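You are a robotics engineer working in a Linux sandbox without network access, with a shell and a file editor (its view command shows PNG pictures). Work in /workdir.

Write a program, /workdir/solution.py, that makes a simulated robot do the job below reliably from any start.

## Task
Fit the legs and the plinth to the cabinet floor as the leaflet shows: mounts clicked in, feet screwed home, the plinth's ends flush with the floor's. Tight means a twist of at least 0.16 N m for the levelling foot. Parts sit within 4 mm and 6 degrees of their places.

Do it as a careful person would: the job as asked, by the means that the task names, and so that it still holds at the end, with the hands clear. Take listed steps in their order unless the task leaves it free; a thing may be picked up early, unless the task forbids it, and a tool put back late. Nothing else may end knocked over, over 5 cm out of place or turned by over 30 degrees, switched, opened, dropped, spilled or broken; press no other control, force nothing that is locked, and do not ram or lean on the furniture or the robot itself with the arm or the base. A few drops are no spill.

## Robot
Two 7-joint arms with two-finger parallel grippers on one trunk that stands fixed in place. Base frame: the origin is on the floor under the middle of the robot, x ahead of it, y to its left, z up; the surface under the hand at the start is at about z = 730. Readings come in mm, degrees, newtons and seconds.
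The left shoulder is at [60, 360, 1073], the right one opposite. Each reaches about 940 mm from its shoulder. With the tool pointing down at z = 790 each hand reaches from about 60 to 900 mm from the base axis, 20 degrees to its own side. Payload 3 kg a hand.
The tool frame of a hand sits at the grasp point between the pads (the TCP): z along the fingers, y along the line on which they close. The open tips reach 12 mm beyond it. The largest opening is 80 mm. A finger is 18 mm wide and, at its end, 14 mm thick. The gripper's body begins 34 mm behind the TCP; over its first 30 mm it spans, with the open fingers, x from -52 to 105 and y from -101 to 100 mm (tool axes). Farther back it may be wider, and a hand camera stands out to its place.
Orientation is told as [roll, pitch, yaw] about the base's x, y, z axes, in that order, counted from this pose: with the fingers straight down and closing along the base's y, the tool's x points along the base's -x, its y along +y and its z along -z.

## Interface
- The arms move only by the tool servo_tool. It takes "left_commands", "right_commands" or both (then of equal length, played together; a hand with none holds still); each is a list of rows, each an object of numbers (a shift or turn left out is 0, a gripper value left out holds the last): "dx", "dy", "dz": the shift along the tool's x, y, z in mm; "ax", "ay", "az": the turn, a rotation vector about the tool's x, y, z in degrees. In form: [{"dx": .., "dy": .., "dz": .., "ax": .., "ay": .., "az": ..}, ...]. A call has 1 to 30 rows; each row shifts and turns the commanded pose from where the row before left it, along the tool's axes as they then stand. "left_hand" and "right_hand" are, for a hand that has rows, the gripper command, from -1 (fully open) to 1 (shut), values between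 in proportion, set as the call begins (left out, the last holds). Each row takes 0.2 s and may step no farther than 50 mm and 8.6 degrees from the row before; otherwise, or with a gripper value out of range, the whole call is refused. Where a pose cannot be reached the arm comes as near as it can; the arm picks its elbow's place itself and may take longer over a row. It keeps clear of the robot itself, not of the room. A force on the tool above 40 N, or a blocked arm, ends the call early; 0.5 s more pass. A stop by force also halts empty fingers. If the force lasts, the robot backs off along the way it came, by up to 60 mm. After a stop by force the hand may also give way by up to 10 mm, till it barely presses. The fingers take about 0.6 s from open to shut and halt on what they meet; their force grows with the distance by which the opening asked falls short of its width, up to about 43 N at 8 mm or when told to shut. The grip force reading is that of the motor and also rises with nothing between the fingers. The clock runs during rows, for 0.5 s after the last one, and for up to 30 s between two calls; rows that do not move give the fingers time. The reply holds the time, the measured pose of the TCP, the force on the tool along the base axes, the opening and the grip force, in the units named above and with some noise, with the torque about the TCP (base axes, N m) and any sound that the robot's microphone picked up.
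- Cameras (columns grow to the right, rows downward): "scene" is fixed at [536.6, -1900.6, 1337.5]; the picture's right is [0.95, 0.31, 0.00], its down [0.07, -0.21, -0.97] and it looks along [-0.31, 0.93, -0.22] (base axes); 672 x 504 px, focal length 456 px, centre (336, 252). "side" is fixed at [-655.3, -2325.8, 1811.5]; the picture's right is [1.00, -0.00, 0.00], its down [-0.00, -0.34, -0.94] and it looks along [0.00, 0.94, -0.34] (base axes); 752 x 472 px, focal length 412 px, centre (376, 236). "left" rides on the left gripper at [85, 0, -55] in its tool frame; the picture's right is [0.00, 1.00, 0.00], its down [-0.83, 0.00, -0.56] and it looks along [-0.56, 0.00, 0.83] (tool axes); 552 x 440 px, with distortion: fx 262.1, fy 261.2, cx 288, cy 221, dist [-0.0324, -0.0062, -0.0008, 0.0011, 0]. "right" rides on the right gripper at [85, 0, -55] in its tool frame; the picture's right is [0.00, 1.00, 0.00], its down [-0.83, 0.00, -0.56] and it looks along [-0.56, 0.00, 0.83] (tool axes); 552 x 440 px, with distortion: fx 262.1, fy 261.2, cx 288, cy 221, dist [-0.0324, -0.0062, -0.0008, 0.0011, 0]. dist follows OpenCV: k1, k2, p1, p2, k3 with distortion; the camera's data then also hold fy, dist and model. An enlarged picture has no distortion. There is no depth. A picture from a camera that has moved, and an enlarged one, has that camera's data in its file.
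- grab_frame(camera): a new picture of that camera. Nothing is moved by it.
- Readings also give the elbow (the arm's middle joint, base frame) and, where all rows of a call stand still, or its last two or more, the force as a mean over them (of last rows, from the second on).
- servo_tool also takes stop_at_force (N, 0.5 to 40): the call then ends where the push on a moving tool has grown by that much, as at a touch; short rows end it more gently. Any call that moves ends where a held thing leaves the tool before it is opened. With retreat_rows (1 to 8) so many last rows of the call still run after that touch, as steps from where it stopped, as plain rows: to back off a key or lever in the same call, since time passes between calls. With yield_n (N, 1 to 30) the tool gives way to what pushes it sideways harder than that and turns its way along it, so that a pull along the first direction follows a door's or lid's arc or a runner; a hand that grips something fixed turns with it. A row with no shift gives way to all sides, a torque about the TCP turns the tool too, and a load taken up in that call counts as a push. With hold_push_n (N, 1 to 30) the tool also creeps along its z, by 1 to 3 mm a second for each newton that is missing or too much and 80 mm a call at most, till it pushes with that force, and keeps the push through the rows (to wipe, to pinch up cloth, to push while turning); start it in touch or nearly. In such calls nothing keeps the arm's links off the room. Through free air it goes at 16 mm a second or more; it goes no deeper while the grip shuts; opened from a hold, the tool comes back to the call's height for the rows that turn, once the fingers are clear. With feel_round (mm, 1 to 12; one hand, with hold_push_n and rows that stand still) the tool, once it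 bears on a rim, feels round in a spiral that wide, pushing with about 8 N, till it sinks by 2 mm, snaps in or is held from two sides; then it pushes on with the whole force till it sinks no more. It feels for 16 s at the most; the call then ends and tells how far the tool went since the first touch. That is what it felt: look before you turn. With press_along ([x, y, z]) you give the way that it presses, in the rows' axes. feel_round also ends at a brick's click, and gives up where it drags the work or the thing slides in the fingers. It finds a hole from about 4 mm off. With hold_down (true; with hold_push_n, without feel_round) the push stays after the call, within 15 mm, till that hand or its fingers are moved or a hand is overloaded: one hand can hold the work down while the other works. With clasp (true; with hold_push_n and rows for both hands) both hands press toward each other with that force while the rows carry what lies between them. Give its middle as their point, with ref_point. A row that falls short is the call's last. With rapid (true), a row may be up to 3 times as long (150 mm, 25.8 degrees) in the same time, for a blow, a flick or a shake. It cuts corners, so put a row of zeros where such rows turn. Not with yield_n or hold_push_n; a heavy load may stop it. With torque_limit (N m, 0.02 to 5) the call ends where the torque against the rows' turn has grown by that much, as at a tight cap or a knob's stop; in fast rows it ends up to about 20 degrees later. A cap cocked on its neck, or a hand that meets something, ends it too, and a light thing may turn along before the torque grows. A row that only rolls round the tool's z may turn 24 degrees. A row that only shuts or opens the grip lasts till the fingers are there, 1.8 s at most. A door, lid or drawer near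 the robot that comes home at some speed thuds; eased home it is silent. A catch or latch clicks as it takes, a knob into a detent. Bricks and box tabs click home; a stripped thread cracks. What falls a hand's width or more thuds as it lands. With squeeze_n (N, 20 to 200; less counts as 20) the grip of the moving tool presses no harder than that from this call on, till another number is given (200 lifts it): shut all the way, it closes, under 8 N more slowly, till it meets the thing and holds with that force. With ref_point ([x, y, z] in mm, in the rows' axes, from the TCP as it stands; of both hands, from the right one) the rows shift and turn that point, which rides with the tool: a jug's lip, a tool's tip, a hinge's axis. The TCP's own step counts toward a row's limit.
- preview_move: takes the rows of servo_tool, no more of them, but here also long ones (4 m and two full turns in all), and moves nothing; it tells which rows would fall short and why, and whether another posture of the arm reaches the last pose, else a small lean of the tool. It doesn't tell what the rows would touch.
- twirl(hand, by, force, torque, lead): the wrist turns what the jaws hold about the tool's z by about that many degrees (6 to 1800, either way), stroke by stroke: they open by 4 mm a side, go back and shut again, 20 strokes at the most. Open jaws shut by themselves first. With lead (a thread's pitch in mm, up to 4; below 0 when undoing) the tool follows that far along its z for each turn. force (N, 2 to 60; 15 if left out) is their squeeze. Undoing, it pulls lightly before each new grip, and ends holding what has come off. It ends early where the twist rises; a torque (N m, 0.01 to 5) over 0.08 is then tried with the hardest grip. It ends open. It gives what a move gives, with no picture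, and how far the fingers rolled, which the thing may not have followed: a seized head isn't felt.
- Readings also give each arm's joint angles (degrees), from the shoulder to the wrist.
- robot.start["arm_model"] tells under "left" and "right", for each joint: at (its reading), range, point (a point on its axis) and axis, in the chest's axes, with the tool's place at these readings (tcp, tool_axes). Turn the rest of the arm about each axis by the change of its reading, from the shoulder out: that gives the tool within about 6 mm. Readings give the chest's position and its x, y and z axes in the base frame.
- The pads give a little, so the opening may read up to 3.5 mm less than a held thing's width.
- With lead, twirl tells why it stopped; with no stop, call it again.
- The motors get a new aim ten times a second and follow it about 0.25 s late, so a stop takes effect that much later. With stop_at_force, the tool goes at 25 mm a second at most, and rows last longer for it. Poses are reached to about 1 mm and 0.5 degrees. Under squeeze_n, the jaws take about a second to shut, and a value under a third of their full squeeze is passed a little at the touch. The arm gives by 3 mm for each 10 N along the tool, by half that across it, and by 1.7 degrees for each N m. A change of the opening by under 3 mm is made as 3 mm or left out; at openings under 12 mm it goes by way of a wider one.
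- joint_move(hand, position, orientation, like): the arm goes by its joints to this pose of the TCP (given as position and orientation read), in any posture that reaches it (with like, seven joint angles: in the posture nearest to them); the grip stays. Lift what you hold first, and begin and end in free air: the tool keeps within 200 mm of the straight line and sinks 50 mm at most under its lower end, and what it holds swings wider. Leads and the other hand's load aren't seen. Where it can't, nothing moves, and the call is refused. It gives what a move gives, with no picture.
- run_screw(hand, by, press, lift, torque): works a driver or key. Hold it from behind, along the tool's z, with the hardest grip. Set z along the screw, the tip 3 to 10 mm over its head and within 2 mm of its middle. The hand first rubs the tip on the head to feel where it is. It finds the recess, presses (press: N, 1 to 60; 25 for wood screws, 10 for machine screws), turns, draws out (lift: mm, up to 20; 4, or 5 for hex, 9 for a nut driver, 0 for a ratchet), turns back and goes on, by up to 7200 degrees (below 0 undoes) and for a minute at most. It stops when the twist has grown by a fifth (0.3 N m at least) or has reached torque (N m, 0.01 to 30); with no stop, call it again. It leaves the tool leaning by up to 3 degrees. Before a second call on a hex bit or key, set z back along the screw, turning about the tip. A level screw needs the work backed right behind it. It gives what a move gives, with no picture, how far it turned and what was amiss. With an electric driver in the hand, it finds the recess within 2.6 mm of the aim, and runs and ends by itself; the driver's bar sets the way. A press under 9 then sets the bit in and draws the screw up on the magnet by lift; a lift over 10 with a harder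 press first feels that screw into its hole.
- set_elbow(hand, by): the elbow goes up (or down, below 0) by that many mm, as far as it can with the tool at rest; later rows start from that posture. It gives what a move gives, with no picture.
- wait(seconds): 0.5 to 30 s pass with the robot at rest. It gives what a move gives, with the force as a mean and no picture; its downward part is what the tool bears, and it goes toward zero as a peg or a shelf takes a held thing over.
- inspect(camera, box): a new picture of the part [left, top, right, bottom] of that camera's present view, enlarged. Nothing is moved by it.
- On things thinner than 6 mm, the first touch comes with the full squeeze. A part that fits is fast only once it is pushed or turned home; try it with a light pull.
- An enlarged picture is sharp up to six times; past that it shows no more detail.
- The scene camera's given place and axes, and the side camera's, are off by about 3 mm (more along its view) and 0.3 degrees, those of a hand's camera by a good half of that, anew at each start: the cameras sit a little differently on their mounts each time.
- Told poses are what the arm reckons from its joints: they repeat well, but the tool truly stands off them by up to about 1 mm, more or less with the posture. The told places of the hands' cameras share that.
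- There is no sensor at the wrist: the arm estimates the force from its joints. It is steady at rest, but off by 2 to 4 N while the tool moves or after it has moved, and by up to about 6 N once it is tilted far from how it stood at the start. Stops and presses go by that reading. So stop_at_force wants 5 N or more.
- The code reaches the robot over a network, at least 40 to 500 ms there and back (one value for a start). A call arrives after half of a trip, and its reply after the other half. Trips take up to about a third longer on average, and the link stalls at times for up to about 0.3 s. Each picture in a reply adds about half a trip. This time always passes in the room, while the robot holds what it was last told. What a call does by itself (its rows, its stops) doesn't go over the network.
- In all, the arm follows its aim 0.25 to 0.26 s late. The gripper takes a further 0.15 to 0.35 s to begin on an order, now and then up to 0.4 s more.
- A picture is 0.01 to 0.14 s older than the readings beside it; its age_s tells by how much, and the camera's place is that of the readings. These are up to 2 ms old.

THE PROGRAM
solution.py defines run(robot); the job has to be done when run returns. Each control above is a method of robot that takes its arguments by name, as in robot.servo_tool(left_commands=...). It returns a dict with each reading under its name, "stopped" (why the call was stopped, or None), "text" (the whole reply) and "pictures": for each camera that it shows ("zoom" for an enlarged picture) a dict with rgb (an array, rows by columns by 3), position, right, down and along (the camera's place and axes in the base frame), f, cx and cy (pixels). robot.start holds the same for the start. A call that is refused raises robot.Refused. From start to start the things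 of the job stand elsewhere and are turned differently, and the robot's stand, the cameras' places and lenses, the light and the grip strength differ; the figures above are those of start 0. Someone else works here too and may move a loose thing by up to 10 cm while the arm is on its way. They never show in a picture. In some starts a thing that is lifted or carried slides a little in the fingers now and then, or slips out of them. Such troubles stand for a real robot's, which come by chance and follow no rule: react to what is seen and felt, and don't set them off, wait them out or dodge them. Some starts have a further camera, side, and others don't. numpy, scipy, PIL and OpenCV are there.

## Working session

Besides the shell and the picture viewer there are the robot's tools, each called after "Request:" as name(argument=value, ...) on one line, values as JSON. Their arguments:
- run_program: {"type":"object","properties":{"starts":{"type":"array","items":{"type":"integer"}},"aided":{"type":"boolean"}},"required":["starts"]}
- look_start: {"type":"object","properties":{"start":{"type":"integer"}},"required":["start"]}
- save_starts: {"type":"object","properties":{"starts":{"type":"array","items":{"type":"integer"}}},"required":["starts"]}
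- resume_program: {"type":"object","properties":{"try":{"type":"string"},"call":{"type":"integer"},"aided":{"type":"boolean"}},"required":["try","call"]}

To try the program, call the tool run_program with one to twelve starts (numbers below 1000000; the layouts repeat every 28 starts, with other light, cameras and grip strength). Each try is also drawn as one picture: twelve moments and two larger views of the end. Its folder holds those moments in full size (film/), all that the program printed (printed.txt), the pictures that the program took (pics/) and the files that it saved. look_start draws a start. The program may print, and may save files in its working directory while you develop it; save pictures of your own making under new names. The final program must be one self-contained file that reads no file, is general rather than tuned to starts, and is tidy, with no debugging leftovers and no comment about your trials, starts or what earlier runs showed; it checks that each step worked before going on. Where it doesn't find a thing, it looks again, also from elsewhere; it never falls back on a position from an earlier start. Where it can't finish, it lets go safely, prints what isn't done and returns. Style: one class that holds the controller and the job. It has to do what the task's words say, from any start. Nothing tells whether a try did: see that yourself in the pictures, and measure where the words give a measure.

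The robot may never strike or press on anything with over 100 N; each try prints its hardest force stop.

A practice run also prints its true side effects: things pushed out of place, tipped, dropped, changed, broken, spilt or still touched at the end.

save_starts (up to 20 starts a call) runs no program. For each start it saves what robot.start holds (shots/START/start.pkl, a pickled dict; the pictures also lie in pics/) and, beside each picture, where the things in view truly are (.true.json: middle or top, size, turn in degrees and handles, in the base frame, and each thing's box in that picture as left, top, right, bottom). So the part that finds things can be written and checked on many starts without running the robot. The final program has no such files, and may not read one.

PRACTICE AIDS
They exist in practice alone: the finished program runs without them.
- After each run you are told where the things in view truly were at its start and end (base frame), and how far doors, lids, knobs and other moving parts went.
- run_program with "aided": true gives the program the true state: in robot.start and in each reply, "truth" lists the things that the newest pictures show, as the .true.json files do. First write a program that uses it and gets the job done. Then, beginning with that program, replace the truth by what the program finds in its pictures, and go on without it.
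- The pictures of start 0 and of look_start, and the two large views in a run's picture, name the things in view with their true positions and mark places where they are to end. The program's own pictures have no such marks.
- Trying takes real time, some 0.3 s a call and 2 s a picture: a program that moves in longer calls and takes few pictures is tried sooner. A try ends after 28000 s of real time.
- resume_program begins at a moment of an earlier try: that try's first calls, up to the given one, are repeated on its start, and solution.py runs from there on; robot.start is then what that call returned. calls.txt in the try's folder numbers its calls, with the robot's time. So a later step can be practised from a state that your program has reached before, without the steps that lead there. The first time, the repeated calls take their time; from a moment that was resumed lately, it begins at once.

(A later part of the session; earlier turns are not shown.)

```bash
cd /workdir && ls -la . dev runs | head -120 && wc -l dev/*.py
```

```text
.:
total 60
drwxr-xr-x  7 agent agent  4096 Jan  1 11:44 .
drwxr-xr-x 22 root  root   4096 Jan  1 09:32 ..
drwxr-xr-x  2 agent agent  4096 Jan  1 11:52 dev
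drwxr-xr-x  2 agent agent  4096 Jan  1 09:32 pics
drwxr-xr-x 21 agent agent  4096 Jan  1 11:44 runs
drwxr-xr-x 30 agent agent  4096 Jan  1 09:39 shots
-rw-r--r--  1 agent agent 22570 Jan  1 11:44 solution.py
drwxr-xr-x  3 agent agent  4096 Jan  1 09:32 start0

dev:
total 96
drwxr-xr-x 2 agent agent  4096 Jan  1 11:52 .
drwxr-xr-x 7 agent agent  4096 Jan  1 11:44 ..
-rw-r--r-- 1 agent agent  1616 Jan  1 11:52 all.py
-rw-r--r-- 1 agent agent  2928 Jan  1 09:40 base.py
-rwxr-xr-x 1 agent agent   227 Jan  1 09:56 build.sh
-rw-r--r-- 1 agent agent  1841 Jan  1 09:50 e1.py
-rw-r--r-- 1 agent agent  2512 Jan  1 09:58 e2.py
-rw-r--r-- 1 agent agent   968 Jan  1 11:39 e3.py
-rw-r--r-- 1 agent agent   550 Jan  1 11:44 e4.py
-rw-r--r-- 1 agent agent   772 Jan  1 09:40 mt.py
-rw-r--r-- 1 agent agent 11388 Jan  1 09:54 p1_geom.py
-rw-r--r-- 1 agent agent  4222 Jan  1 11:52 p2_models.py
-rw-r--r-- 1 agent agent  7484 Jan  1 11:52 p3_find.py
-rw-r--r-- 1 agent agent  4793 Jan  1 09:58 p5_ctrl.py
-rw-r--r-- 1 agent agent   747 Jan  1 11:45 sv.py
-rw-r--r-- 1 agent agent   833 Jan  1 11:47 tp.py
-rw-r--r-- 1 agent agent   241 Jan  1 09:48 truth.py
-rw-r--r-- 1 agent agent  2412 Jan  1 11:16 vt.py
-rw-r--r-- 1 agent agent  2724 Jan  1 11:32 x_common.py

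runs:
total 84
drwxr-xr-x 21 agent agent 4096 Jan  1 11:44 .
drwxr-xr-x  7 agent agent 4096 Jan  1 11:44 ..
drwxr-xr-x  4 agent agent 4096 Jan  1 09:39 003_start0
drwxr-xr-x  4 agent agent 4096 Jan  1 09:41 004_start0
drwxr-xr-x  4 agent agent 4096 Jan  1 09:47 005_start0
drwxr-xr-x  4 agent agent 4096 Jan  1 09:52 006_start0
drwxr-xr-x  4 agent agent 4096 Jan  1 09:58 007_start0
drwxr-xr-x  4 agent agent 4096 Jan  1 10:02 008_start0
drwxr-xr-x  4 agent agent 4096 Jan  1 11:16 009_start0
drwxr-xr-x  4 agent agent 4096 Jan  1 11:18 010_start0
drwxr-xr-x  4 agent agent 4096 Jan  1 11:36 011_start0
drwxr-xr-x  4 agent agent 4096 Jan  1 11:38 012_start0
drwxr-xr-x  4 agent agent 4096 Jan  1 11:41 013_start0
drwxr-xr-x  4 agent agent 4096 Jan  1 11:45 014_start1
drwxr-xr-x  4 agent agent 4096 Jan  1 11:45 014_start14
drwxr-xr-x  4 agent agent 4096 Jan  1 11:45 014_start15
drwxr-xr-x  4 agent agent 4096 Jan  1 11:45 014_start19
drwxr-xr-x  4 agent agent 4096 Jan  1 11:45 014_start20
drwxr-xr-x  4 agent agent 4096 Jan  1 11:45 014_start25
drwxr-xr-x  4 agent agent 4096 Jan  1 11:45 014_start3
drwxr-xr-x  4 agent agent 4096 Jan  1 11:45 014_start5
   31 dev/all.py
   61 dev/base.py
   33 dev/e1.py
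   45 dev/e2.py
   22 dev/e3.py
   14 dev/e4.py
   18 dev/mt.py
  261 dev/p1_geom.py
   81 dev/p2_models.py
  142 dev/p3_find.py
   96 dev/p5_ctrl.py
   15 dev/sv.py
   17 dev/tp.py
    6 dev/truth.py
   45 dev/vt.py
   42 dev/x_common.py
  929 total
```

```bash
cd /workdir && cat dev/p1_geom.py dev/p2_models.py
```

```text
"""Fits leg mounts, plinth clips, legs, levelling feet and the plinth to a cabinet floor.

Lengths are in mm and poses are 4x4 matrices in the robot's base frame.
"""
from types import SimpleNamespace as Record

import cv2
import numpy as np
from scipy import ndimage
from scipy.spatial import cKDTree
from scipy.spatial.transform import Rotation

X, Y, Z = np.eye(3)


# ---------------------------------------------------------------- poses

def turn(axis, degrees):
    return Rotation.from_rotvec(np.radians(degrees) * np.asarray(axis, float)).as_matrix()


def pose(rotation=np.eye(3), position=(0, 0, 0)):
    out = np.eye(4)
    out[:3, :3], out[:3, 3] = rotation, position
    return out


def inverse(frame):
    return pose(frame[:3, :3].T, -frame[:3, :3].T @ frame[:3, 3])


def apply(frame, points):
    return np.asarray(points, float) @ frame[:3, :3].T + frame[:3, 3]


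def shifted(frame, by):
    return pose(frame[:3, :3], frame[:3, 3] + by)


def unit(vector):
    return vector / np.maximum(np.linalg.norm(vector, axis=-1, keepdims=True), 1e-9)


def turn_between(first, second):
    """Rotation vector (degrees, base axes) from one pose's orientation to another's."""
    return Rotation.from_matrix(second[:3, :3] @ first[:3, :3].T).as_rotvec(degrees=True)


def distance(first, second):
    return float(np.linalg.norm(first[:3, 3] - second[:3, 3]))


def lean(frame):
    """Degrees between a pose's z axis and straight up."""
    return float(np.degrees(np.arccos(np.clip(frame[2, 2], -1, 1))))


def heading(vector):
    return float(np.degrees(np.arctan2(vector[1], vector[0])))


def wrapped(degrees, period=360):
    return (degrees + period / 2) % period - period / 2


# ---------------------------------------------------------------- shapes

def circle(radius, x=0.0, y=0.0, sides=32):
    angles = np.arange(sides) * 2 * np.pi / sides
    return np.c_[x + radius * np.cos(angles), y + radius * np.sin(angles)]


def rectangle(x0, x1, y0, y1):
    return np.array([[x0, y0], [x1, y0], [x1, y1], [x0, y1]], float)


def square(side):
    return rectangle(-side / 2, side / 2, -side / 2, side / 2)


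def rounded_square(side, radius):
    angles = np.radians(np.linspace(0, 90, 5))
    corner = side / 2 - radius + radius * np.c_[np.cos(angles), np.sin(angles)]
    return np.vstack([corner @ turn(Z, 90 * k)[:2, :2].T for k in range(4)])


def prism(outline, bottom, top, holes=(), soft=False):
    """An upright convex prism with holes in its top. Soft edges only count as outlines."""
    along = unit(np.roll(outline, -1, 0) - outline)
    walls = np.c_[along[:, 1], -along[:, 0], np.zeros(len(outline))]
    lower, upper = (np.c_[outline, np.full(len(outline), z)] for z in (bottom, top))
    edges = []
    for i in range(len(outline)):
        j = (i + 1) % len(outline)
        edges.append((upper[i], upper[j], Z, walls[i], soft))
        edges.append((lower[i], lower[j], -Z, walls[i], True))
        edges.append((lower[j], upper[j], walls[i], walls[j], soft or len(outline) > 4))
    for hole in holes:
        rim = np.c_[hole, np.full(len(hole), top)]
        for a, b in zip(rim, np.roll(rim, -1, 0)):
            edges.append((a, b, Z, np.cross(Z, unit(b - a)), soft))
    offsets = np.r_[(walls * lower).sum(1), top, -bottom]
    return Record(corners=np.vstack([lower, upper]), normals=np.vstack([walls, Z, -Z]), offsets=offsets, edges=edges)


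def shape(*solids, spacing=2.0):
    """Solids joined to one body, with points along its edges for matching and over its skin for clearance."""
    rows, skin = [], []
    for solid in solids:
        for a, b, face, other, outline_only in solid.edges:
            count = max(1, int(np.linalg.norm(b - a) / spacing + 0.37))
            for share in (np.arange(count) + 0.5) / count:
                rows.append(np.r_[a + share * (b - a), unit(b - a), face, other, outline_only])
        skin.append(solid.corners)
    rows = np.array(rows)
    skin = np.vstack(skin + [rows[:, :3]])
    skin = skin[np.unique(np.round(skin / 4), axis=0, return_index=True)[1]]
    corners = np.vstack([solid.corners for solid in solids])
    return Record(solids=solids, points=rows[:, :3], tangents=rows[:, 3:6], faces=rows[:, 6:9], others=rows[:, 9:12],
                  outline_only=rows[:, 12] > 0, skin=skin, corners=corners,
                  middle=(corners.min(0) + corners.max(0)) / 2)


def hidden(solids, points, eye, grow=-0.1):
    """Which points lie behind or inside the solids, seen from the eye."""
    out = np.zeros(len(points), bool)
    for solid in solids:
        outside = points @ solid.normals.T - (solid.offsets + grow)
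        rate = (eye - points) @ solid.normals.T
        crossing = -outside / np.where(np.abs(rate) < 1e-9, 1e-9, rate)
        enters = np.where(rate < -1e-9, crossing, 0).max(1).clip(0)
        leaves = np.where(rate < -1e-9, 1, crossing).min(1).clip(None, 1)
        out |= enters < leaves
    return out


# ---------------------------------------------------------------- pictures

def make_view(picture, correction=np.eye(4)):
    """A picture with its camera's pose (x right, y down, z along) and what stands in front of it."""
    axes = Rotation.from_matrix(np.c_[picture["right"], picture["down"], picture["along"]]).as_matrix()
    rgb = np.asarray(picture["rgb"])
    return Record(rgb=rgb, pose=pose(axes, picture["position"]) @ correction,
                  focal=np.array([picture["f"], picture.get("fy", picture["f"])]),
                  centre=np.array([picture["cx"], picture["cy"]]) - PIXEL_MIDDLE,
                  distortion=np.array(picture.get("dist", np.zeros(5)), float),
                  size=np.array(rgb.shape[1::-1]), blurred={}, blockers=[])


PIXEL_MIDDLE = 0.5


def project(view, points):
    local = apply(inverse(view.pose), np.atleast_2d(points))
    x, y = (local[:, :2] / np.maximum(local[:, 2:], 1.0)).clip(-2, 2).T
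    k1, k2, p1, p2, k3 = view.distortion
    r2 = x * x + y * y
    radial = 1 + r2.clip(0, 2.5) * (k1 + r2.clip(0, 2.5) * (k2 + r2.clip(0, 2.5) * k3))
    bent = np.c_[x * radial + 2 * p1 * x * y + p2 * (r2 + 2 * x * x), y * radial + p1 * (r2 + 2 * y * y) + 2 * p2 * x * y]
    return bent * view.focal + view.centre


def on_plane(view, pixels, height):
    """Where the rays through these pixels meet a level plane."""
    flat = (np.atleast_2d(pixels).astype(float) - view.centre) / view.focal
    flat = cv2.undistortPoints(flat[:, None], np.eye(3), view.distortion)[:, 0]
    rays = np.c_[flat, np.ones(len(flat))] @ view.pose[:3, :3].T
    return view.pose[:3, 3] + rays * ((height - view.pose[2, 3]) / np.minimum(rays[:, 2:], -1e-3))


def in_picture(view, pixels, border=2):
    return ((pixels >= border) & (pixels <= view.size - 1 - border)).all(1)


def blocked(view, points):
    out = np.zeros(len(points), bool)
    for body, at in view.blockers:
        back = inverse(at)
        out |= hidden(body.solids, apply(back, points), apply(back, view.pose[:3, 3]), grow=0.6)
    return out


def log_image(view, step=1):
    if step not in view.blurred:
        view.blurred[step] = np.log(cv2.GaussianBlur(view.rgb.astype(np.float32), (0, 0), 0.8 * step) + 14)
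    return view.blurred[step]


def sample(image, pixels):
    return cv2.remap(image, pixels.astype(np.float32), None, cv2.INTER_LINEAR, borderMode=cv2.BORDER_REPLICATE)


def match_edges(view, body, at, reach):
    """For the body's visible edge points: how far (mm, across the edge) the picture shows an edge, and how clearly."""
    eye = apply(inverse(at), view.pose[:3, 3])
    facing, other = (((eye - body.points) * normals).sum(1) > 0 for normals in (body.faces, body.others))
    index = np.flatnonzero(np.where(body.outline_only, facing ^ other, facing | other))
    index = index[in_picture(view, project(view, apply(at, body.points[index])), 3)]
    index = index[~hidden(body.solids, body.points[index], eye)]
    index = index[~blocked(view, apply(at, body.points[index]))]
    if len(index) < 3:
        return None
    points, tangents = apply(at, body.points[index]), body.tangents[index] @ at[:3, :3].T
    across = unit(np.cross(points - view.pose[:3, 3], tangents))
    pixels = project(view, points)
    along = unit(project(view, points + 0.1 * tangents) - pixels)
    normal = along[:, ::-1] * [1, -1]
    scale = ((project(view, points + 0.1 * across) - pixels) * normal).sum(1) / 0.1
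    normal, scale = normal * np.sign(scale)[:, None], np.abs(scale).clip(1e-3)
    span = max(reach * np.median(scale), 2.0)
    step = 1 if span < 12 else 2 if span < 26 else 4
    offsets = np.arange(-int(span / step) - 3, int(span / step) + 4) * step
    lines = pixels[:, None] + offsets[None, :, None] * normal[:, None]
    profile = sum(sample(log_image(view, step), lines + k * step * along[:, None]) for k in (-1.5, 0, 1.5)) / 3
    slope = np.linalg.norm(profile[:, 2:] - profile[:, :-2], axis=2) / np.sqrt(3)
    before, here, after = slope[:, :-2], slope[:, 1:-1], slope[:, 2:]
    merit = (here >= before) * (here >= after) * here / (here + 0.12) * np.exp(-(offsets[2:-2] / span) ** 2)
    rows, best = np.arange(len(index)), merit.argmax(1)
    before, here, after = before[rows, best], here[rows, best], after[rows, best]
    peak = offsets[2:-2][best] + step * (0.5 * (after - before) / np.maximum(2 * here - before - after, 1e-6)).clip(-1, 1)
    return Record(index=index, points=points, across=across, miss=peak / scale, grain=1 / np.median(scale),
                  clarity=here ** 2 / (here ** 2 + 0.045 ** 2) * (merit[rows, best] > 0))


def edge_terms(found, about, reach):
    """Rows, residuals and robust weights of the least squares problem for a small turn about a point and a shift."""
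    rows = np.c_[np.cross(found.points - about, found.across) * np.pi / 180, found.across]
    spread = max(reach / 3, 0.6 * found.grain)
    weight = found.clarity / (1 + (found.miss / spread) ** 2) ** 2 / max(spread, 0.3) ** 2
    return rows, found.miss, weight


def fit_pose(views, body, start, slack, reaches=(4, 3, 2, 2, 1.2, 0.8, 0.6), axes=np.eye(3)):
    """Moves a body till its edges lie on the pictures'. Slack: expected error of the start about and along the axes."""
    at, about = start, apply(start, body.middle)
    both = np.kron(np.eye(2), axes)
    prior = both @ np.diag(1 / np.square(slack)) @ both.T
    for reach in reaches:
        centre = apply(at, body.middle)
        matrix, vector = prior.copy(), -prior @ np.r_[turn_between(start, at), centre - about]
        for view in views:
            found = match_edges(view, body, at, reach)
            if found:
                rows, miss, weight = edge_terms(found, centre, reach)
                matrix += (rows.T * weight) @ rows
                vector += (rows.T * weight) @ miss
        step = np.linalg.solve(matrix, vector)
        rotation = Rotation.from_rotvec(step[:3], degrees=True).as_matrix() @ at[:3, :3]
        at = pose(rotation, centre + step[3:] - rotation @ body.middle)
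    return at


def edge_score(views, body, at, within=0.6):
    """The share of the body's visible edges that the pictures confirm."""
    marks = []
    for view in views:
        found = match_edges(view, body, at, 1.5 * within)
        if found:
            marks.append(found.clarity * np.exp(-(found.miss / max(within, found.grain)) ** 2))
    marks = np.concatenate(marks or [[]])
    return float(marks.sum() / max(len(marks), 25))


# ---------------------------------------------------------------- the things and the hand

TABLE = 730.0
FLOOR_TOP = TABLE + 26
SEATS = [(-40, -112), (-40, 112), (55, -112), (55, 112)]
PLATE, LEG_LENGTH, CHANNEL = 3.0, 77.5, 37.2

SHAPES = {
    "mount": shape(prism(rounded_square(51.9, 5.7), 0.1, 2.9, soft=True), prism(square(30.15), 3, 24, [square(22.7)]),
                   *(prism(circle(3.9, x, sides=12), -10.6, 0, soft=True) for x in (-16, 16))),
    "clip": shape(prism(square(37.4), 0, 18, [square(31)]), prism(rectangle(18, 30, -6, 6), 0, 17.95, soft=True),
                  prism(rectangle(29.2, 31.6, -15.85, 15.85), 0, 33.6, soft=True),
                  prism(rectangle(42.9, 45.4, -15.85, 15.85), 0, 17.6, soft=True),
                  prism(rectangle(31, 43.5, -15.8, 15.8), 0, 3.1, soft=True)),
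    "leg": shape(prism(square(21.7), 0, 20.8, soft=True), prism(circle(14.55), 20.8, LEG_LENGTH, [circle(10.28)])),
    "foot": shape(prism(circle(22.9, sides=48), 0, 15.7), prism(circle(8.8, sides=16), -13, 0, soft=True)),
    "floor": shape(prism(rectangle(-90, 90, -150, 150), -8, 0,
                         [circle(4.25, x, y + dy, 24) for x, y in SEATS for dy in (-16, 16)], soft=True), spacing=4),
    "plinth": shape(prism(rectangle(-5, 5, -150, 150), 0, 85), spacing=4),
    "mount board": shape(prism(rectangle(-80, 80, -85, 85), 0, 18), spacing=5),
    "leg board": shape(prism(rectangle(-130, 130, -75, 75), 0, 20), spacing=5),
}
JIG = shape(prism(rectangle(-104, 104, -164, 164), -26, -5), spacing=50)
STAND = shape(prism(rectangle(-26, 26, -102, 102), -6, 16), spacing=50)

# How each thing may lie: its turn from upright, the yaw after which it looks the same, and the steps to try.
RESTS = {
    "mount": [(turn(X, 0), 90, 15), (turn(X, 27), 360, 15), (turn(X, 118), 360, 20), (turn(Y, 118), 360, 20),
              (turn(X, 180), 90, 15)],
    "clip": [(turn(X, 0), 360, 12), (turn(X, 90), 360, 20), (turn(X, -90), 360, 20), (turn(Y, 90), 360, 20),
             (turn(Y, -90), 360, 20), (turn(Y, -162), 360, 20)],
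    "leg": [(turn(X, 0), 90, 30), (turn(X, 90), 360, 15), (turn(X, 180), 90, 45)],
    "foot": [(turn(X, 0), 360, 360), (turn(X, 39), 360, 20), (turn(X, 90), 360, 20), (turn(X, 180), 360, 360)],
    "floor": [(turn(X, 0), 360, 5)],
    "plinth": [(turn(X, 0), 180, 2.5)],
    "mount board": [(turn(X, 0), 180, 6)],
    "leg board": [(turn(X, 0), 180, 6)],
}

DOWN = np.diag([-1.0, 1.0, -1.0])
CAMERA = pose(np.c_[Y, [-0.8269, 0, -0.5624], [-0.5624, 0, 0.8269]], [85, 0, -55])
HANDS = ("left", "right")
ROW_KEYS = ("dx", "dy", "dz", "ax", "ay", "az")
SIDE = {"left": 1, "right": -1}


def finger_boxes(gap):
    """The fingers in the tool's frame, as rows of x0, x1, y0, y1, z0, z1."""
    half = gap / 2
    boxes = np.array([[-9, 9, half, half + 14, -6, 12], [-10, 10, half + 7, half + 21, -16, -6],
                      [-11, 11, half + 11, half + 27, -34, -16]])
    return np.vstack([boxes, boxes[:, [0, 1, 3, 2, 4, 5]] * [1, 1, -1, -1, 1, 1]])


PALM_BOXES = np.array([[-19, 19, -103, 103, -70, -34], [-30, 30, -103, 103, -112, -70], [-54, -19, -18, 18, -84, -45],
                       [72, 110, -15, 15, -85, -47], [19, 80, -8, 8, -100, -70]], float)


def box_body(boxes):
    return Record(solids=[prism(rectangle(*box[:4]), *box[4:]) for box in boxes])


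def tool_pose(position, yaw=0.0, tilt=(0, 0, 0)):
    """The tool pointing down, turned by yaw and then leant by a level rotation vector."""
    return pose(Rotation.from_rotvec(tilt, degrees=True).as_matrix() @ turn(Z, yaw) @ DOWN, position)


def yaw_and_tilt(tool):
    axis = np.cross(-Z, tool[:3, 2])
    tilt = unit(axis) * np.degrees(np.arctan2(np.linalg.norm(axis), -tool[2, 2]))
    return heading(Rotation.from_rotvec(-tilt, degrees=True).apply(-tool[:3, 0])), tilt


def viewpoint(target, away, slope, bearing, facing_back=False):
    """The tool pose whose camera looks at a point from that far, down that slope and along that bearing."""
    pitch = 55.8 - slope if not facing_back else 124.2 - slope
    tool = tool_pose((0, 0, 0), bearing + 180 * facing_back, -pitch * turn(Z, bearing) @ Y)
    camera = tool @ CAMERA
    return shifted(tool, target - away * camera[:3, 2] - camera[:3, 3])
```

```bash
cd /workdir && cat dev/p3_find.py dev/p5_ctrl.py dev/all.py dev/build.sh dev/e4.py; cat /tmp/t.py
```

```text
# ---------------------------------------------------------------- finding things

CELL = 2.0
GRID_X, GRID_Y = np.arange(100, 1240, CELL), np.arange(-960, 960, CELL)

# For each colour: the kinds of things that have it, a height at which all of them have some bulk, how thick they are
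# there, and how surely a pixel has that colour, by its warmth and lightness as counted from the table's.
COLOURS = {
    "white": (("floor",), FLOOR_TOP, 170, lambda warm, light: np.minimum(-0.3 - warm, light - 0.3)),
    "wood": (("mount board", "leg board"), TABLE + 19, 150,
             lambda warm, light: np.minimum(light + 1.3 * warm - 0.24, warm + 0.25)),
    "brown": (("plinth",), TABLE + 30, 40, lambda warm, light: warm + 0.25 * light - 0.09),
    "grey": (("mount", "leg", "foot"), TABLE + 22, 28, lambda warm, light: np.minimum(-0.29 - warm - light / 4, 0.45 - light)),
    "cream": (("clip",), TABLE + 18, 44,
              lambda warm, light: np.minimum(np.minimum(light - 0.1, warm + 0.41), -0.11 - warm - 0.1 * light)),
    "pale": ((), TABLE, 0, lambda warm, light: -0.17 - warm - 0.1 * light),
}


def stencil(view, bodies, grow):
    """The pixels that these bodies cover."""
    out = np.zeros(view.rgb.shape[:2], np.uint8)
    for body, at in bodies:
        for solid in body.solids:
            cv2.fillConvexPoly(out, cv2.convexHull(np.round(project(view, apply(at, solid.corners))).astype(np.int32)), 1)
    return cv2.dilate(out, np.ones((2 * grow + 1, 2 * grow + 1), np.uint8)) > 0


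def evidence(view, colour, known=()):
    """For each pixel: 1 if it has the colour, -1 if not, 0 if the hand or a known thing is in the way."""
    logs = np.log(cv2.GaussianBlur(view.rgb.astype(np.float32), (0, 0), 0.8) + 6)
    warm, light = logs[..., 0] - logs[..., 2], logs.mean(2)
    free = ~stencil(view, view.blockers, 5)
    table = free & (warm > np.percentile(warm[free], 85) - 0.25)
    sure = np.clip(COLOURS[colour][3](warm - np.median(warm[table]), light - np.median(light[table])) / 0.05, -1, 1)
    return (sure * (free & ~stencil(view, known, 2))).astype(np.float32)


def laid_flat(view, image, xs, ys, height, steepest=52):
    """An image drawn onto a level plane; it is 0 where the view doesn't reach or is too slanting."""
    points = np.stack(np.broadcast_arrays(xs[:, None], ys, height), -1).reshape(-1, 3)
    pixels, rays = project(view, points), unit(points - view.pose[:3, 3])
    seen = in_picture(view, pixels) & (-rays[:, 2] > np.cos(np.radians(steepest))) & (rays @ view.pose[:3, 2] > 0.5)
    return sample(image, pixels.reshape(len(xs), len(ys), 2)) * seen.reshape(len(xs), len(ys))


def shadow(view, body, at, xs, ys, height):
    """Where on a level plane a body is seen."""
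    eye, out = view.pose[:3, 3], np.zeros((len(xs), len(ys)), np.uint8)
    for solid in body.solids:
        rays = apply(at, solid.corners) - eye
        cells = (eye + rays * (height - eye[2]) / rays[:, 2:] - [xs[0], ys[0], 0])[:, 1::-1] / (xs[1] - xs[0])
        cv2.fillConvexPoly(out, cv2.convexHull(np.round(16 * cells).astype(np.int32)), 1, shift=4)
    return out.astype(np.float32)


def resting(kind, rotation, spot, level):
    """The pose of a thing that lies turned like this with its middle over a spot."""
    body = SHAPES[kind]
    return pose(rotation, np.r_[(spot - rotation @ body.middle)[:2], level - (body.corners @ rotation[2]).min()])


def uprighted(kind, at):
    """A pose that leans only by the error of its fit, set straight."""
    if lean(at) > 5:
        return at
    rotation, middle = turn(Z, heading(at[:3, 0])), SHAPES[kind].middle
    return pose(rotation, apply(at, middle) - rotation @ middle)


def identify(views, images, colour, spot, levels):
    """The thing that best explains the colour and the edges seen round a spot."""
    kinds, height, thickness, _ = COLOURS[colour]
    size = max(np.ptp(SHAPES[kind].corners, axis=0).max() for kind in kinds)
    cell, half, play = (CELL, 52, 9) if size < 100 else (2 * CELL, 58, 12 if colour != "brown" else 30)
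    xs, ys = spot[:2, None] + cell * np.arange(-half - play, half + play + 1)
    patches = [(view, laid_flat(view, image, xs, ys, height)) for view, image in zip(views, images)]
    patches = [(view, patch) for view, patch in patches if np.mean(patch[half:-half, half:-half] != 0) > 0.25]
    if colour == "cream":
        patches = [(view, np.maximum(patch, -0.3)) for view, patch in patches]
    if not patches:
        return None

    def agreement(kind, at):
        return sum(cv2.matchTemplate(patch, shadow(view, SHAPES[kind], at, xs[play:-play], ys[play:-play], height),
                                     cv2.TM_CCORR) for view, patch in patches)

    guesses = []
    for kind in kinds:
        for rotation, period, step in RESTS[kind]:
            tried = []
            for yaw in np.arange(0, period, step):
                for level in levels:
                    at = resting(kind, turn(Z, yaw) @ rotation, spot, level)
                    votes = agreement(kind, at)
                    shift = np.array(np.unravel_index(votes.argmax(), votes.shape)) - play
                    tried.append((votes.max(), kind, shifted(at, np.r_[cell * shift, 0])))
            guesses += sorted(tried, key=lambda guess: -guess[0])[:3]
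    most = max(guess[0] for guess in guesses)
    if most <= 0:
        return None
    views, found = [view for view, _ in patches], []
    for _, kind, at in (guess for guess in guesses if guess[0] > 0.8 * most):
        slack = [6, 6, 10, 5, 5, 3] if size < 100 else [0.1, 0.1, 5, 10, 10, 1]
        at = uprighted(kind, fit_pose(views, SHAPES[kind], at, slack, reaches=cell * np.array([3, 2, 2, 1.5, 1, 0.8, 0.8])))
        share, score = agreement(kind, at)[play, play] / most, edge_score(views, SHAPES[kind], at)
        found.append(Record(kind=kind, pose=at, score=score * max(share, 0) ** 3))
    return max(found, key=lambda thing: thing.score)


def placed(things):
    return [(SHAPES[thing.kind], thing.pose) for thing in things]


def middle(thing):
    return apply(thing.pose, SHAPES[thing.kind].middle)


def find(views, colour, area, levels, known=(), wanted=99, least=0.3):
    """Things of a colour within an area of the grid, the most striking first. Levels: what they may rest on."""
    _, height, thickness, _ = COLOURS[colour]
    xs, ys, left, things, misses = GRID_X[::2], GRID_Y[::2], area[::2, ::2].copy(), [], 0
    while len(things) < wanted and misses < 6:
        images = [evidence(view, colour, placed(list(known) + things)) for view in views]
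        flat = np.array([laid_flat(view, image, xs, ys, height) for view, image in zip(views, images)])
        share = flat.sum(0) / (np.abs(flat).sum(0) + 0.3)
        blobs = [ndimage.gaussian_filter((share > 0) * 1.0, thickness * width / (2 * CELL)) for width in (0.3, 0.8)]
        peaks = (blobs[0] - blobs[1]) * left
        row, column = np.unravel_index(peaks.argmax(), peaks.shape)
        if peaks[row, column] < 0.08:
            break
        spot = np.array([xs[row], ys[column], height])
        left &= np.hypot(xs[:, None] - spot[0], ys - spot[1]) > 0.6 * thickness
        thing = identify(views, images, colour, spot, levels(spot))
        DEBUG and print(colour, spot, round(peaks[row, column], 2), thing and (thing.kind, np.round(middle(thing)), round(lean(thing.pose)), round(thing.score, 2)))
        if thing and thing.score > least:
            things.append(thing)
        else:
            misses += 1
    return things


class Fitter:
    """Drives the two arms and does the job."""

    def __init__(self, robot):
        self.robot = robot
        self.reading = robot.start
        chest = np.array(robot.start["chest position"], float)
        self.shoulder = {hand: chest + robot.start["arm_model"][hand]["point"][0] for hand in HANDS}
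        self.wide = {hand: make_view(robot.start["pictures"][hand]) for hand in HANDS}
        self.aim = {hand: self.tool(hand) for hand in HANDS}

    # ------------------------------------------------------------ arms

    def command(self, name, **arguments):
        self.reading = getattr(self.robot, name)(**arguments)
        return self.reading

    def tool(self, hand):
        angles = Rotation.from_euler("xyz", self.reading[hand + "_orientation"], degrees=True)
        return pose(angles.as_matrix() @ DOWN, self.reading[hand + "_position"])

    def gap(self, hand):
        return self.reading[hand + "_finger_gap"]

    def force(self, hand):
        return np.array(self.reading[hand + "_ft_force"], float)

    def wrist_yaw(self, hand, tool):
        """The tool's yaw, counted the way round that the wrist can turn, and the angle left to the wrist's stops."""
        middle = heading(tool[:3, 3] - self.shoulder[hand]) - 45 * SIDE[hand]
        off = wrapped(yaw_and_tilt(tool)[0] - middle)
        return middle + off, 164 - abs(off)

    def path(self, hand, start, goal, step):
        (yaw0, _), (yaw1, _) = self.wrist_yaw(hand, start), self.wrist_yaw(hand, goal)
        tilt0, tilt1 = yaw_and_tilt(start)[1], yaw_and_tilt(goal)[1]
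        if abs(wrapped(yaw1 - yaw0)) < 20:
            yaw1 = yaw0 + wrapped(yaw1 - yaw0)
        count = int(max(distance(start, goal) / step, np.hypot(yaw1 - yaw0, np.linalg.norm(tilt1 - tilt0)) / 7.5)) + 1
        return [tool_pose(start[:3, 3] + share * (goal - start)[:3, 3], yaw0 + share * (yaw1 - yaw0),
                          tilt0 + share * (tilt1 - tilt0)) for share in np.arange(1, count + 1) / count]

    def rows(self, hand, goals, step):
        poses = [self.aim[hand]]
        for goal in goals:
            poses += self.path(hand, poses[-1], goal, step)
        steps = [inverse(before) @ after for before, after in zip(poses, poses[1:])]
        return [dict(zip(ROW_KEYS, np.r_[move[:3, 3], turn_between(np.eye(4), move)].tolist()))
                for move in steps]

    def servo(self, hand, rows, opening=None, **options):
        """Plays rows and keeps track of the pose that the arm aims at, which rows count from."""
        if opening is not None:
            options[hand + "_hand"] = float(np.clip(1 - opening / 40, -1, 1))
        stopped = self.command("servo_tool", **{hand + "_commands": rows}, **options)["stopped"]
        aim, tool = self.aim[hand], self.tool(hand)
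        for row in rows:
            step = [row.get(key, 0.0) for key in ROW_KEYS]
            aim = aim @ pose(Rotation.from_rotvec(step[3:], degrees=True).as_matrix(), step[:3])
        off = turn_between(aim, tool)
        trust = 1.0 if stopped or distance(aim, tool) > 1.2 or np.linalg.norm(off) > 1.0 else 0.3
        self.aim[hand] = pose(Rotation.from_rotvec(trust * off, degrees=True).as_matrix() @ aim[:3, :3],
                              aim[:3, 3] + trust * (tool - aim)[:3, 3])
        return stopped

    def move(self, hand, *goals, step=45.0, **options):
        """Goes through the poses in straight lines; returns why it stopped, if it did."""
        rows = self.rows(hand, goals, step)
        for first in range(0, len(rows), 30):
            stopped = self.servo(hand, rows[first:first + 30], **options)
            if stopped:
                return stopped
        return None

    def set_fingers(self, hand, opening, **options):
        self.servo(hand, [{}] * 5, opening, **options)

    # ------------------------------------------------------------ cameras

    def look(self, hand, target=None, span=None):
        """A picture by a hand's camera: the whole, or enlarged to that span round a target."""
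        tool = self.tool(hand)
        if target is None:
            view = make_view(self.robot.grab_frame(camera=hand)["pictures"][hand])
        else:
            wide = self.wide[hand]
            wide.pose = tool @ CAMERA
            depth = max(apply(inverse(wide.pose), target)[2], 40)
            size = np.clip(span * wide.focal[1] / depth / wide.size[1], 1 / 6, 1) * wide.size
            corner = np.clip(project(wide, target)[0] - size / 2, 0, wide.size - size)
            box = [int(round(value)) for value in (*corner, *(corner + size))]
            view = make_view(self.robot.inspect(camera=hand, box=box)["pictures"]["zoom"])
        view.blockers = [(box_body(np.vstack([finger_boxes(self.gap(hand)), PALM_BOXES[:1]])), tool)]
        return view
import glob,json,pickle,time,sys
DEBUG=0
for f in sorted(glob.glob('/workdir/dev/p[0-8]_*.py')): exec(compile(open(f).read(),f,'exec'))
sys.path.insert(0,'/workdir/dev')
from truth import things as true_things
KIND={'leg mount':'mount','plinth clip':'clip','cabinet leg':'leg','levelling foot':'foot','plinth board':'plinth'}
def true_parts(s):
    out=[]
    for t in true_things(s%28):
        k=KIND.get(t['name'])
        if k:
            R=turn(Z,t['yaw']-90*(k=='clip')+90*(k=='plinth')); c=np.array(t['centre'])
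            out.append(Record(kind=k,centre=c,tilt=t['tilt'],pose=pose(R,c-R@SHAPES[k].middle),yaw=t['yaw']))
    return out
def load_view(f):
    d=json.load(open(f[:-4]+'.json')); d['rgb']=cv2.imread(f)[:,:,::-1].copy(); return make_view(d)
def survey_views(run,skip=0):
    fs=sorted(f for f in glob.glob(f'/workdir/runs/{run}/pics/*.png') if ('left' in f or 'right' in f) and '/000_' not in f)[skip:skip+8]
    out=[]
    for f in fs:
        v=load_view(f); v.hand='left' if 'left' in f else 'right'
        v.blockers=[(box_body(np.vstack([finger_boxes(80),PALM_BOXES[:1]])),v.pose@inverse(CAMERA))]
        out.append(v)
    return out
def ps(T): return f"{np.round(T[:3,3],1)} yaw {heading(T[:3,0]):.1f} lean {lean(T):.1f}"
def sheet(ims,cols,out,sc=1):
    H=max(i.shape[0] for i in ims);W=max(i.shape[1] for i in ims); rows=(len(ims)+cols-1)//cols
    o=np.zeros((H*rows,W*cols,3),np.uint8)
    for k,i in enumerate(ims): o[k//cols*H:k//cols*H+i.shape[0],k%cols*W:k%cols*W+i.shape[1]]=i
    if sc!=1: o=cv2.resize(o,None,fx=sc,fy=sc,interpolation=cv2.INTER_AREA)
    cv2.imwrite(out,o)
#!/bin/sh
# build.sh [experiment file]
cd /workdir
if [ -n "$1" ]; then cat dev/p[0-8]_*.py dev/x_common.py "$1" > solution.py; else cat dev/p[0-9]_*.py > solution.py; fi
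python3 -m py_compile solution.py && rm -rf __pycache__
def run(robot):
    s=X0(robot)
    def park(h):
        s.move(h,tool_pose([330,560*SIDE[h],1120],20*SIDE[h]))
    for h in HANDS: s.move(h,shifted(s.tool(h),[0,0,1120-s.tool(h)[2,3]]))
    park('right')
    for h in HANDS:
        for x,y,slope,back in ((480,450,70,0),(480,150,70,0),(725,150,100,1),(725,450,100,1)):
            V=viewpoint(np.array([x,y*SIDE[h],TABLE]),450,slope,0,back)
            r=s.move(h,V)
            if r or distance(V,s.tool(h))>2: s.st(h,'short')
            s.look(h)
        park(h)
    print('t',s.reading['time'])
exec(open('/workdir/dev/all.py').read())
DEBUG=1
for s in (25,):
    vs=survey_views(f'014_start{s}'); t0=time.time()
    area=(GRID_X[:,None]>300)&(GRID_X[:,None]<950)&(abs(GRID_Y)<500)
    fl=find(vs,'white',area,lambda p:[FLOOR_TOP-8],wanted=1); print(ps(fl[0].pose),time.time()-t0)
    fx,fy=fl[0].pose[:2,3]; area=(GRID_X[:,None]>fx-380)&(GRID_X[:,None]<fx+400)&(abs(GRID_Y-fy)<590)
    bs=find(vs,'wood',area,lambda p:[TABLE],known=fl,wanted=2); print([ps(b.pose) for b in bs],time.time()-t0)
    pl=find(vs,'brown',area,lambda p:[TABLE+6],known=fl,wanted=1); print([ps(b.pose) for b in pl],time.time()-t0)
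    g=find(vs,'grey',area&((GRID_X[:,None]<fx+180)|(GRID_Y<fy+200)),lambda p:[TABLE+3],known=pl,wanted=12); print(time.time()-t0)
    c=find(vs,'cream',area&(GRID_X[:,None]<fx+180),lambda p:[TABLE],known=pl+fl+bs+g,wanted=2); print(time.time()-t0)
    for p in true_parts(s): print(p.kind,p.centre,p.tilt,p.yaw)
```

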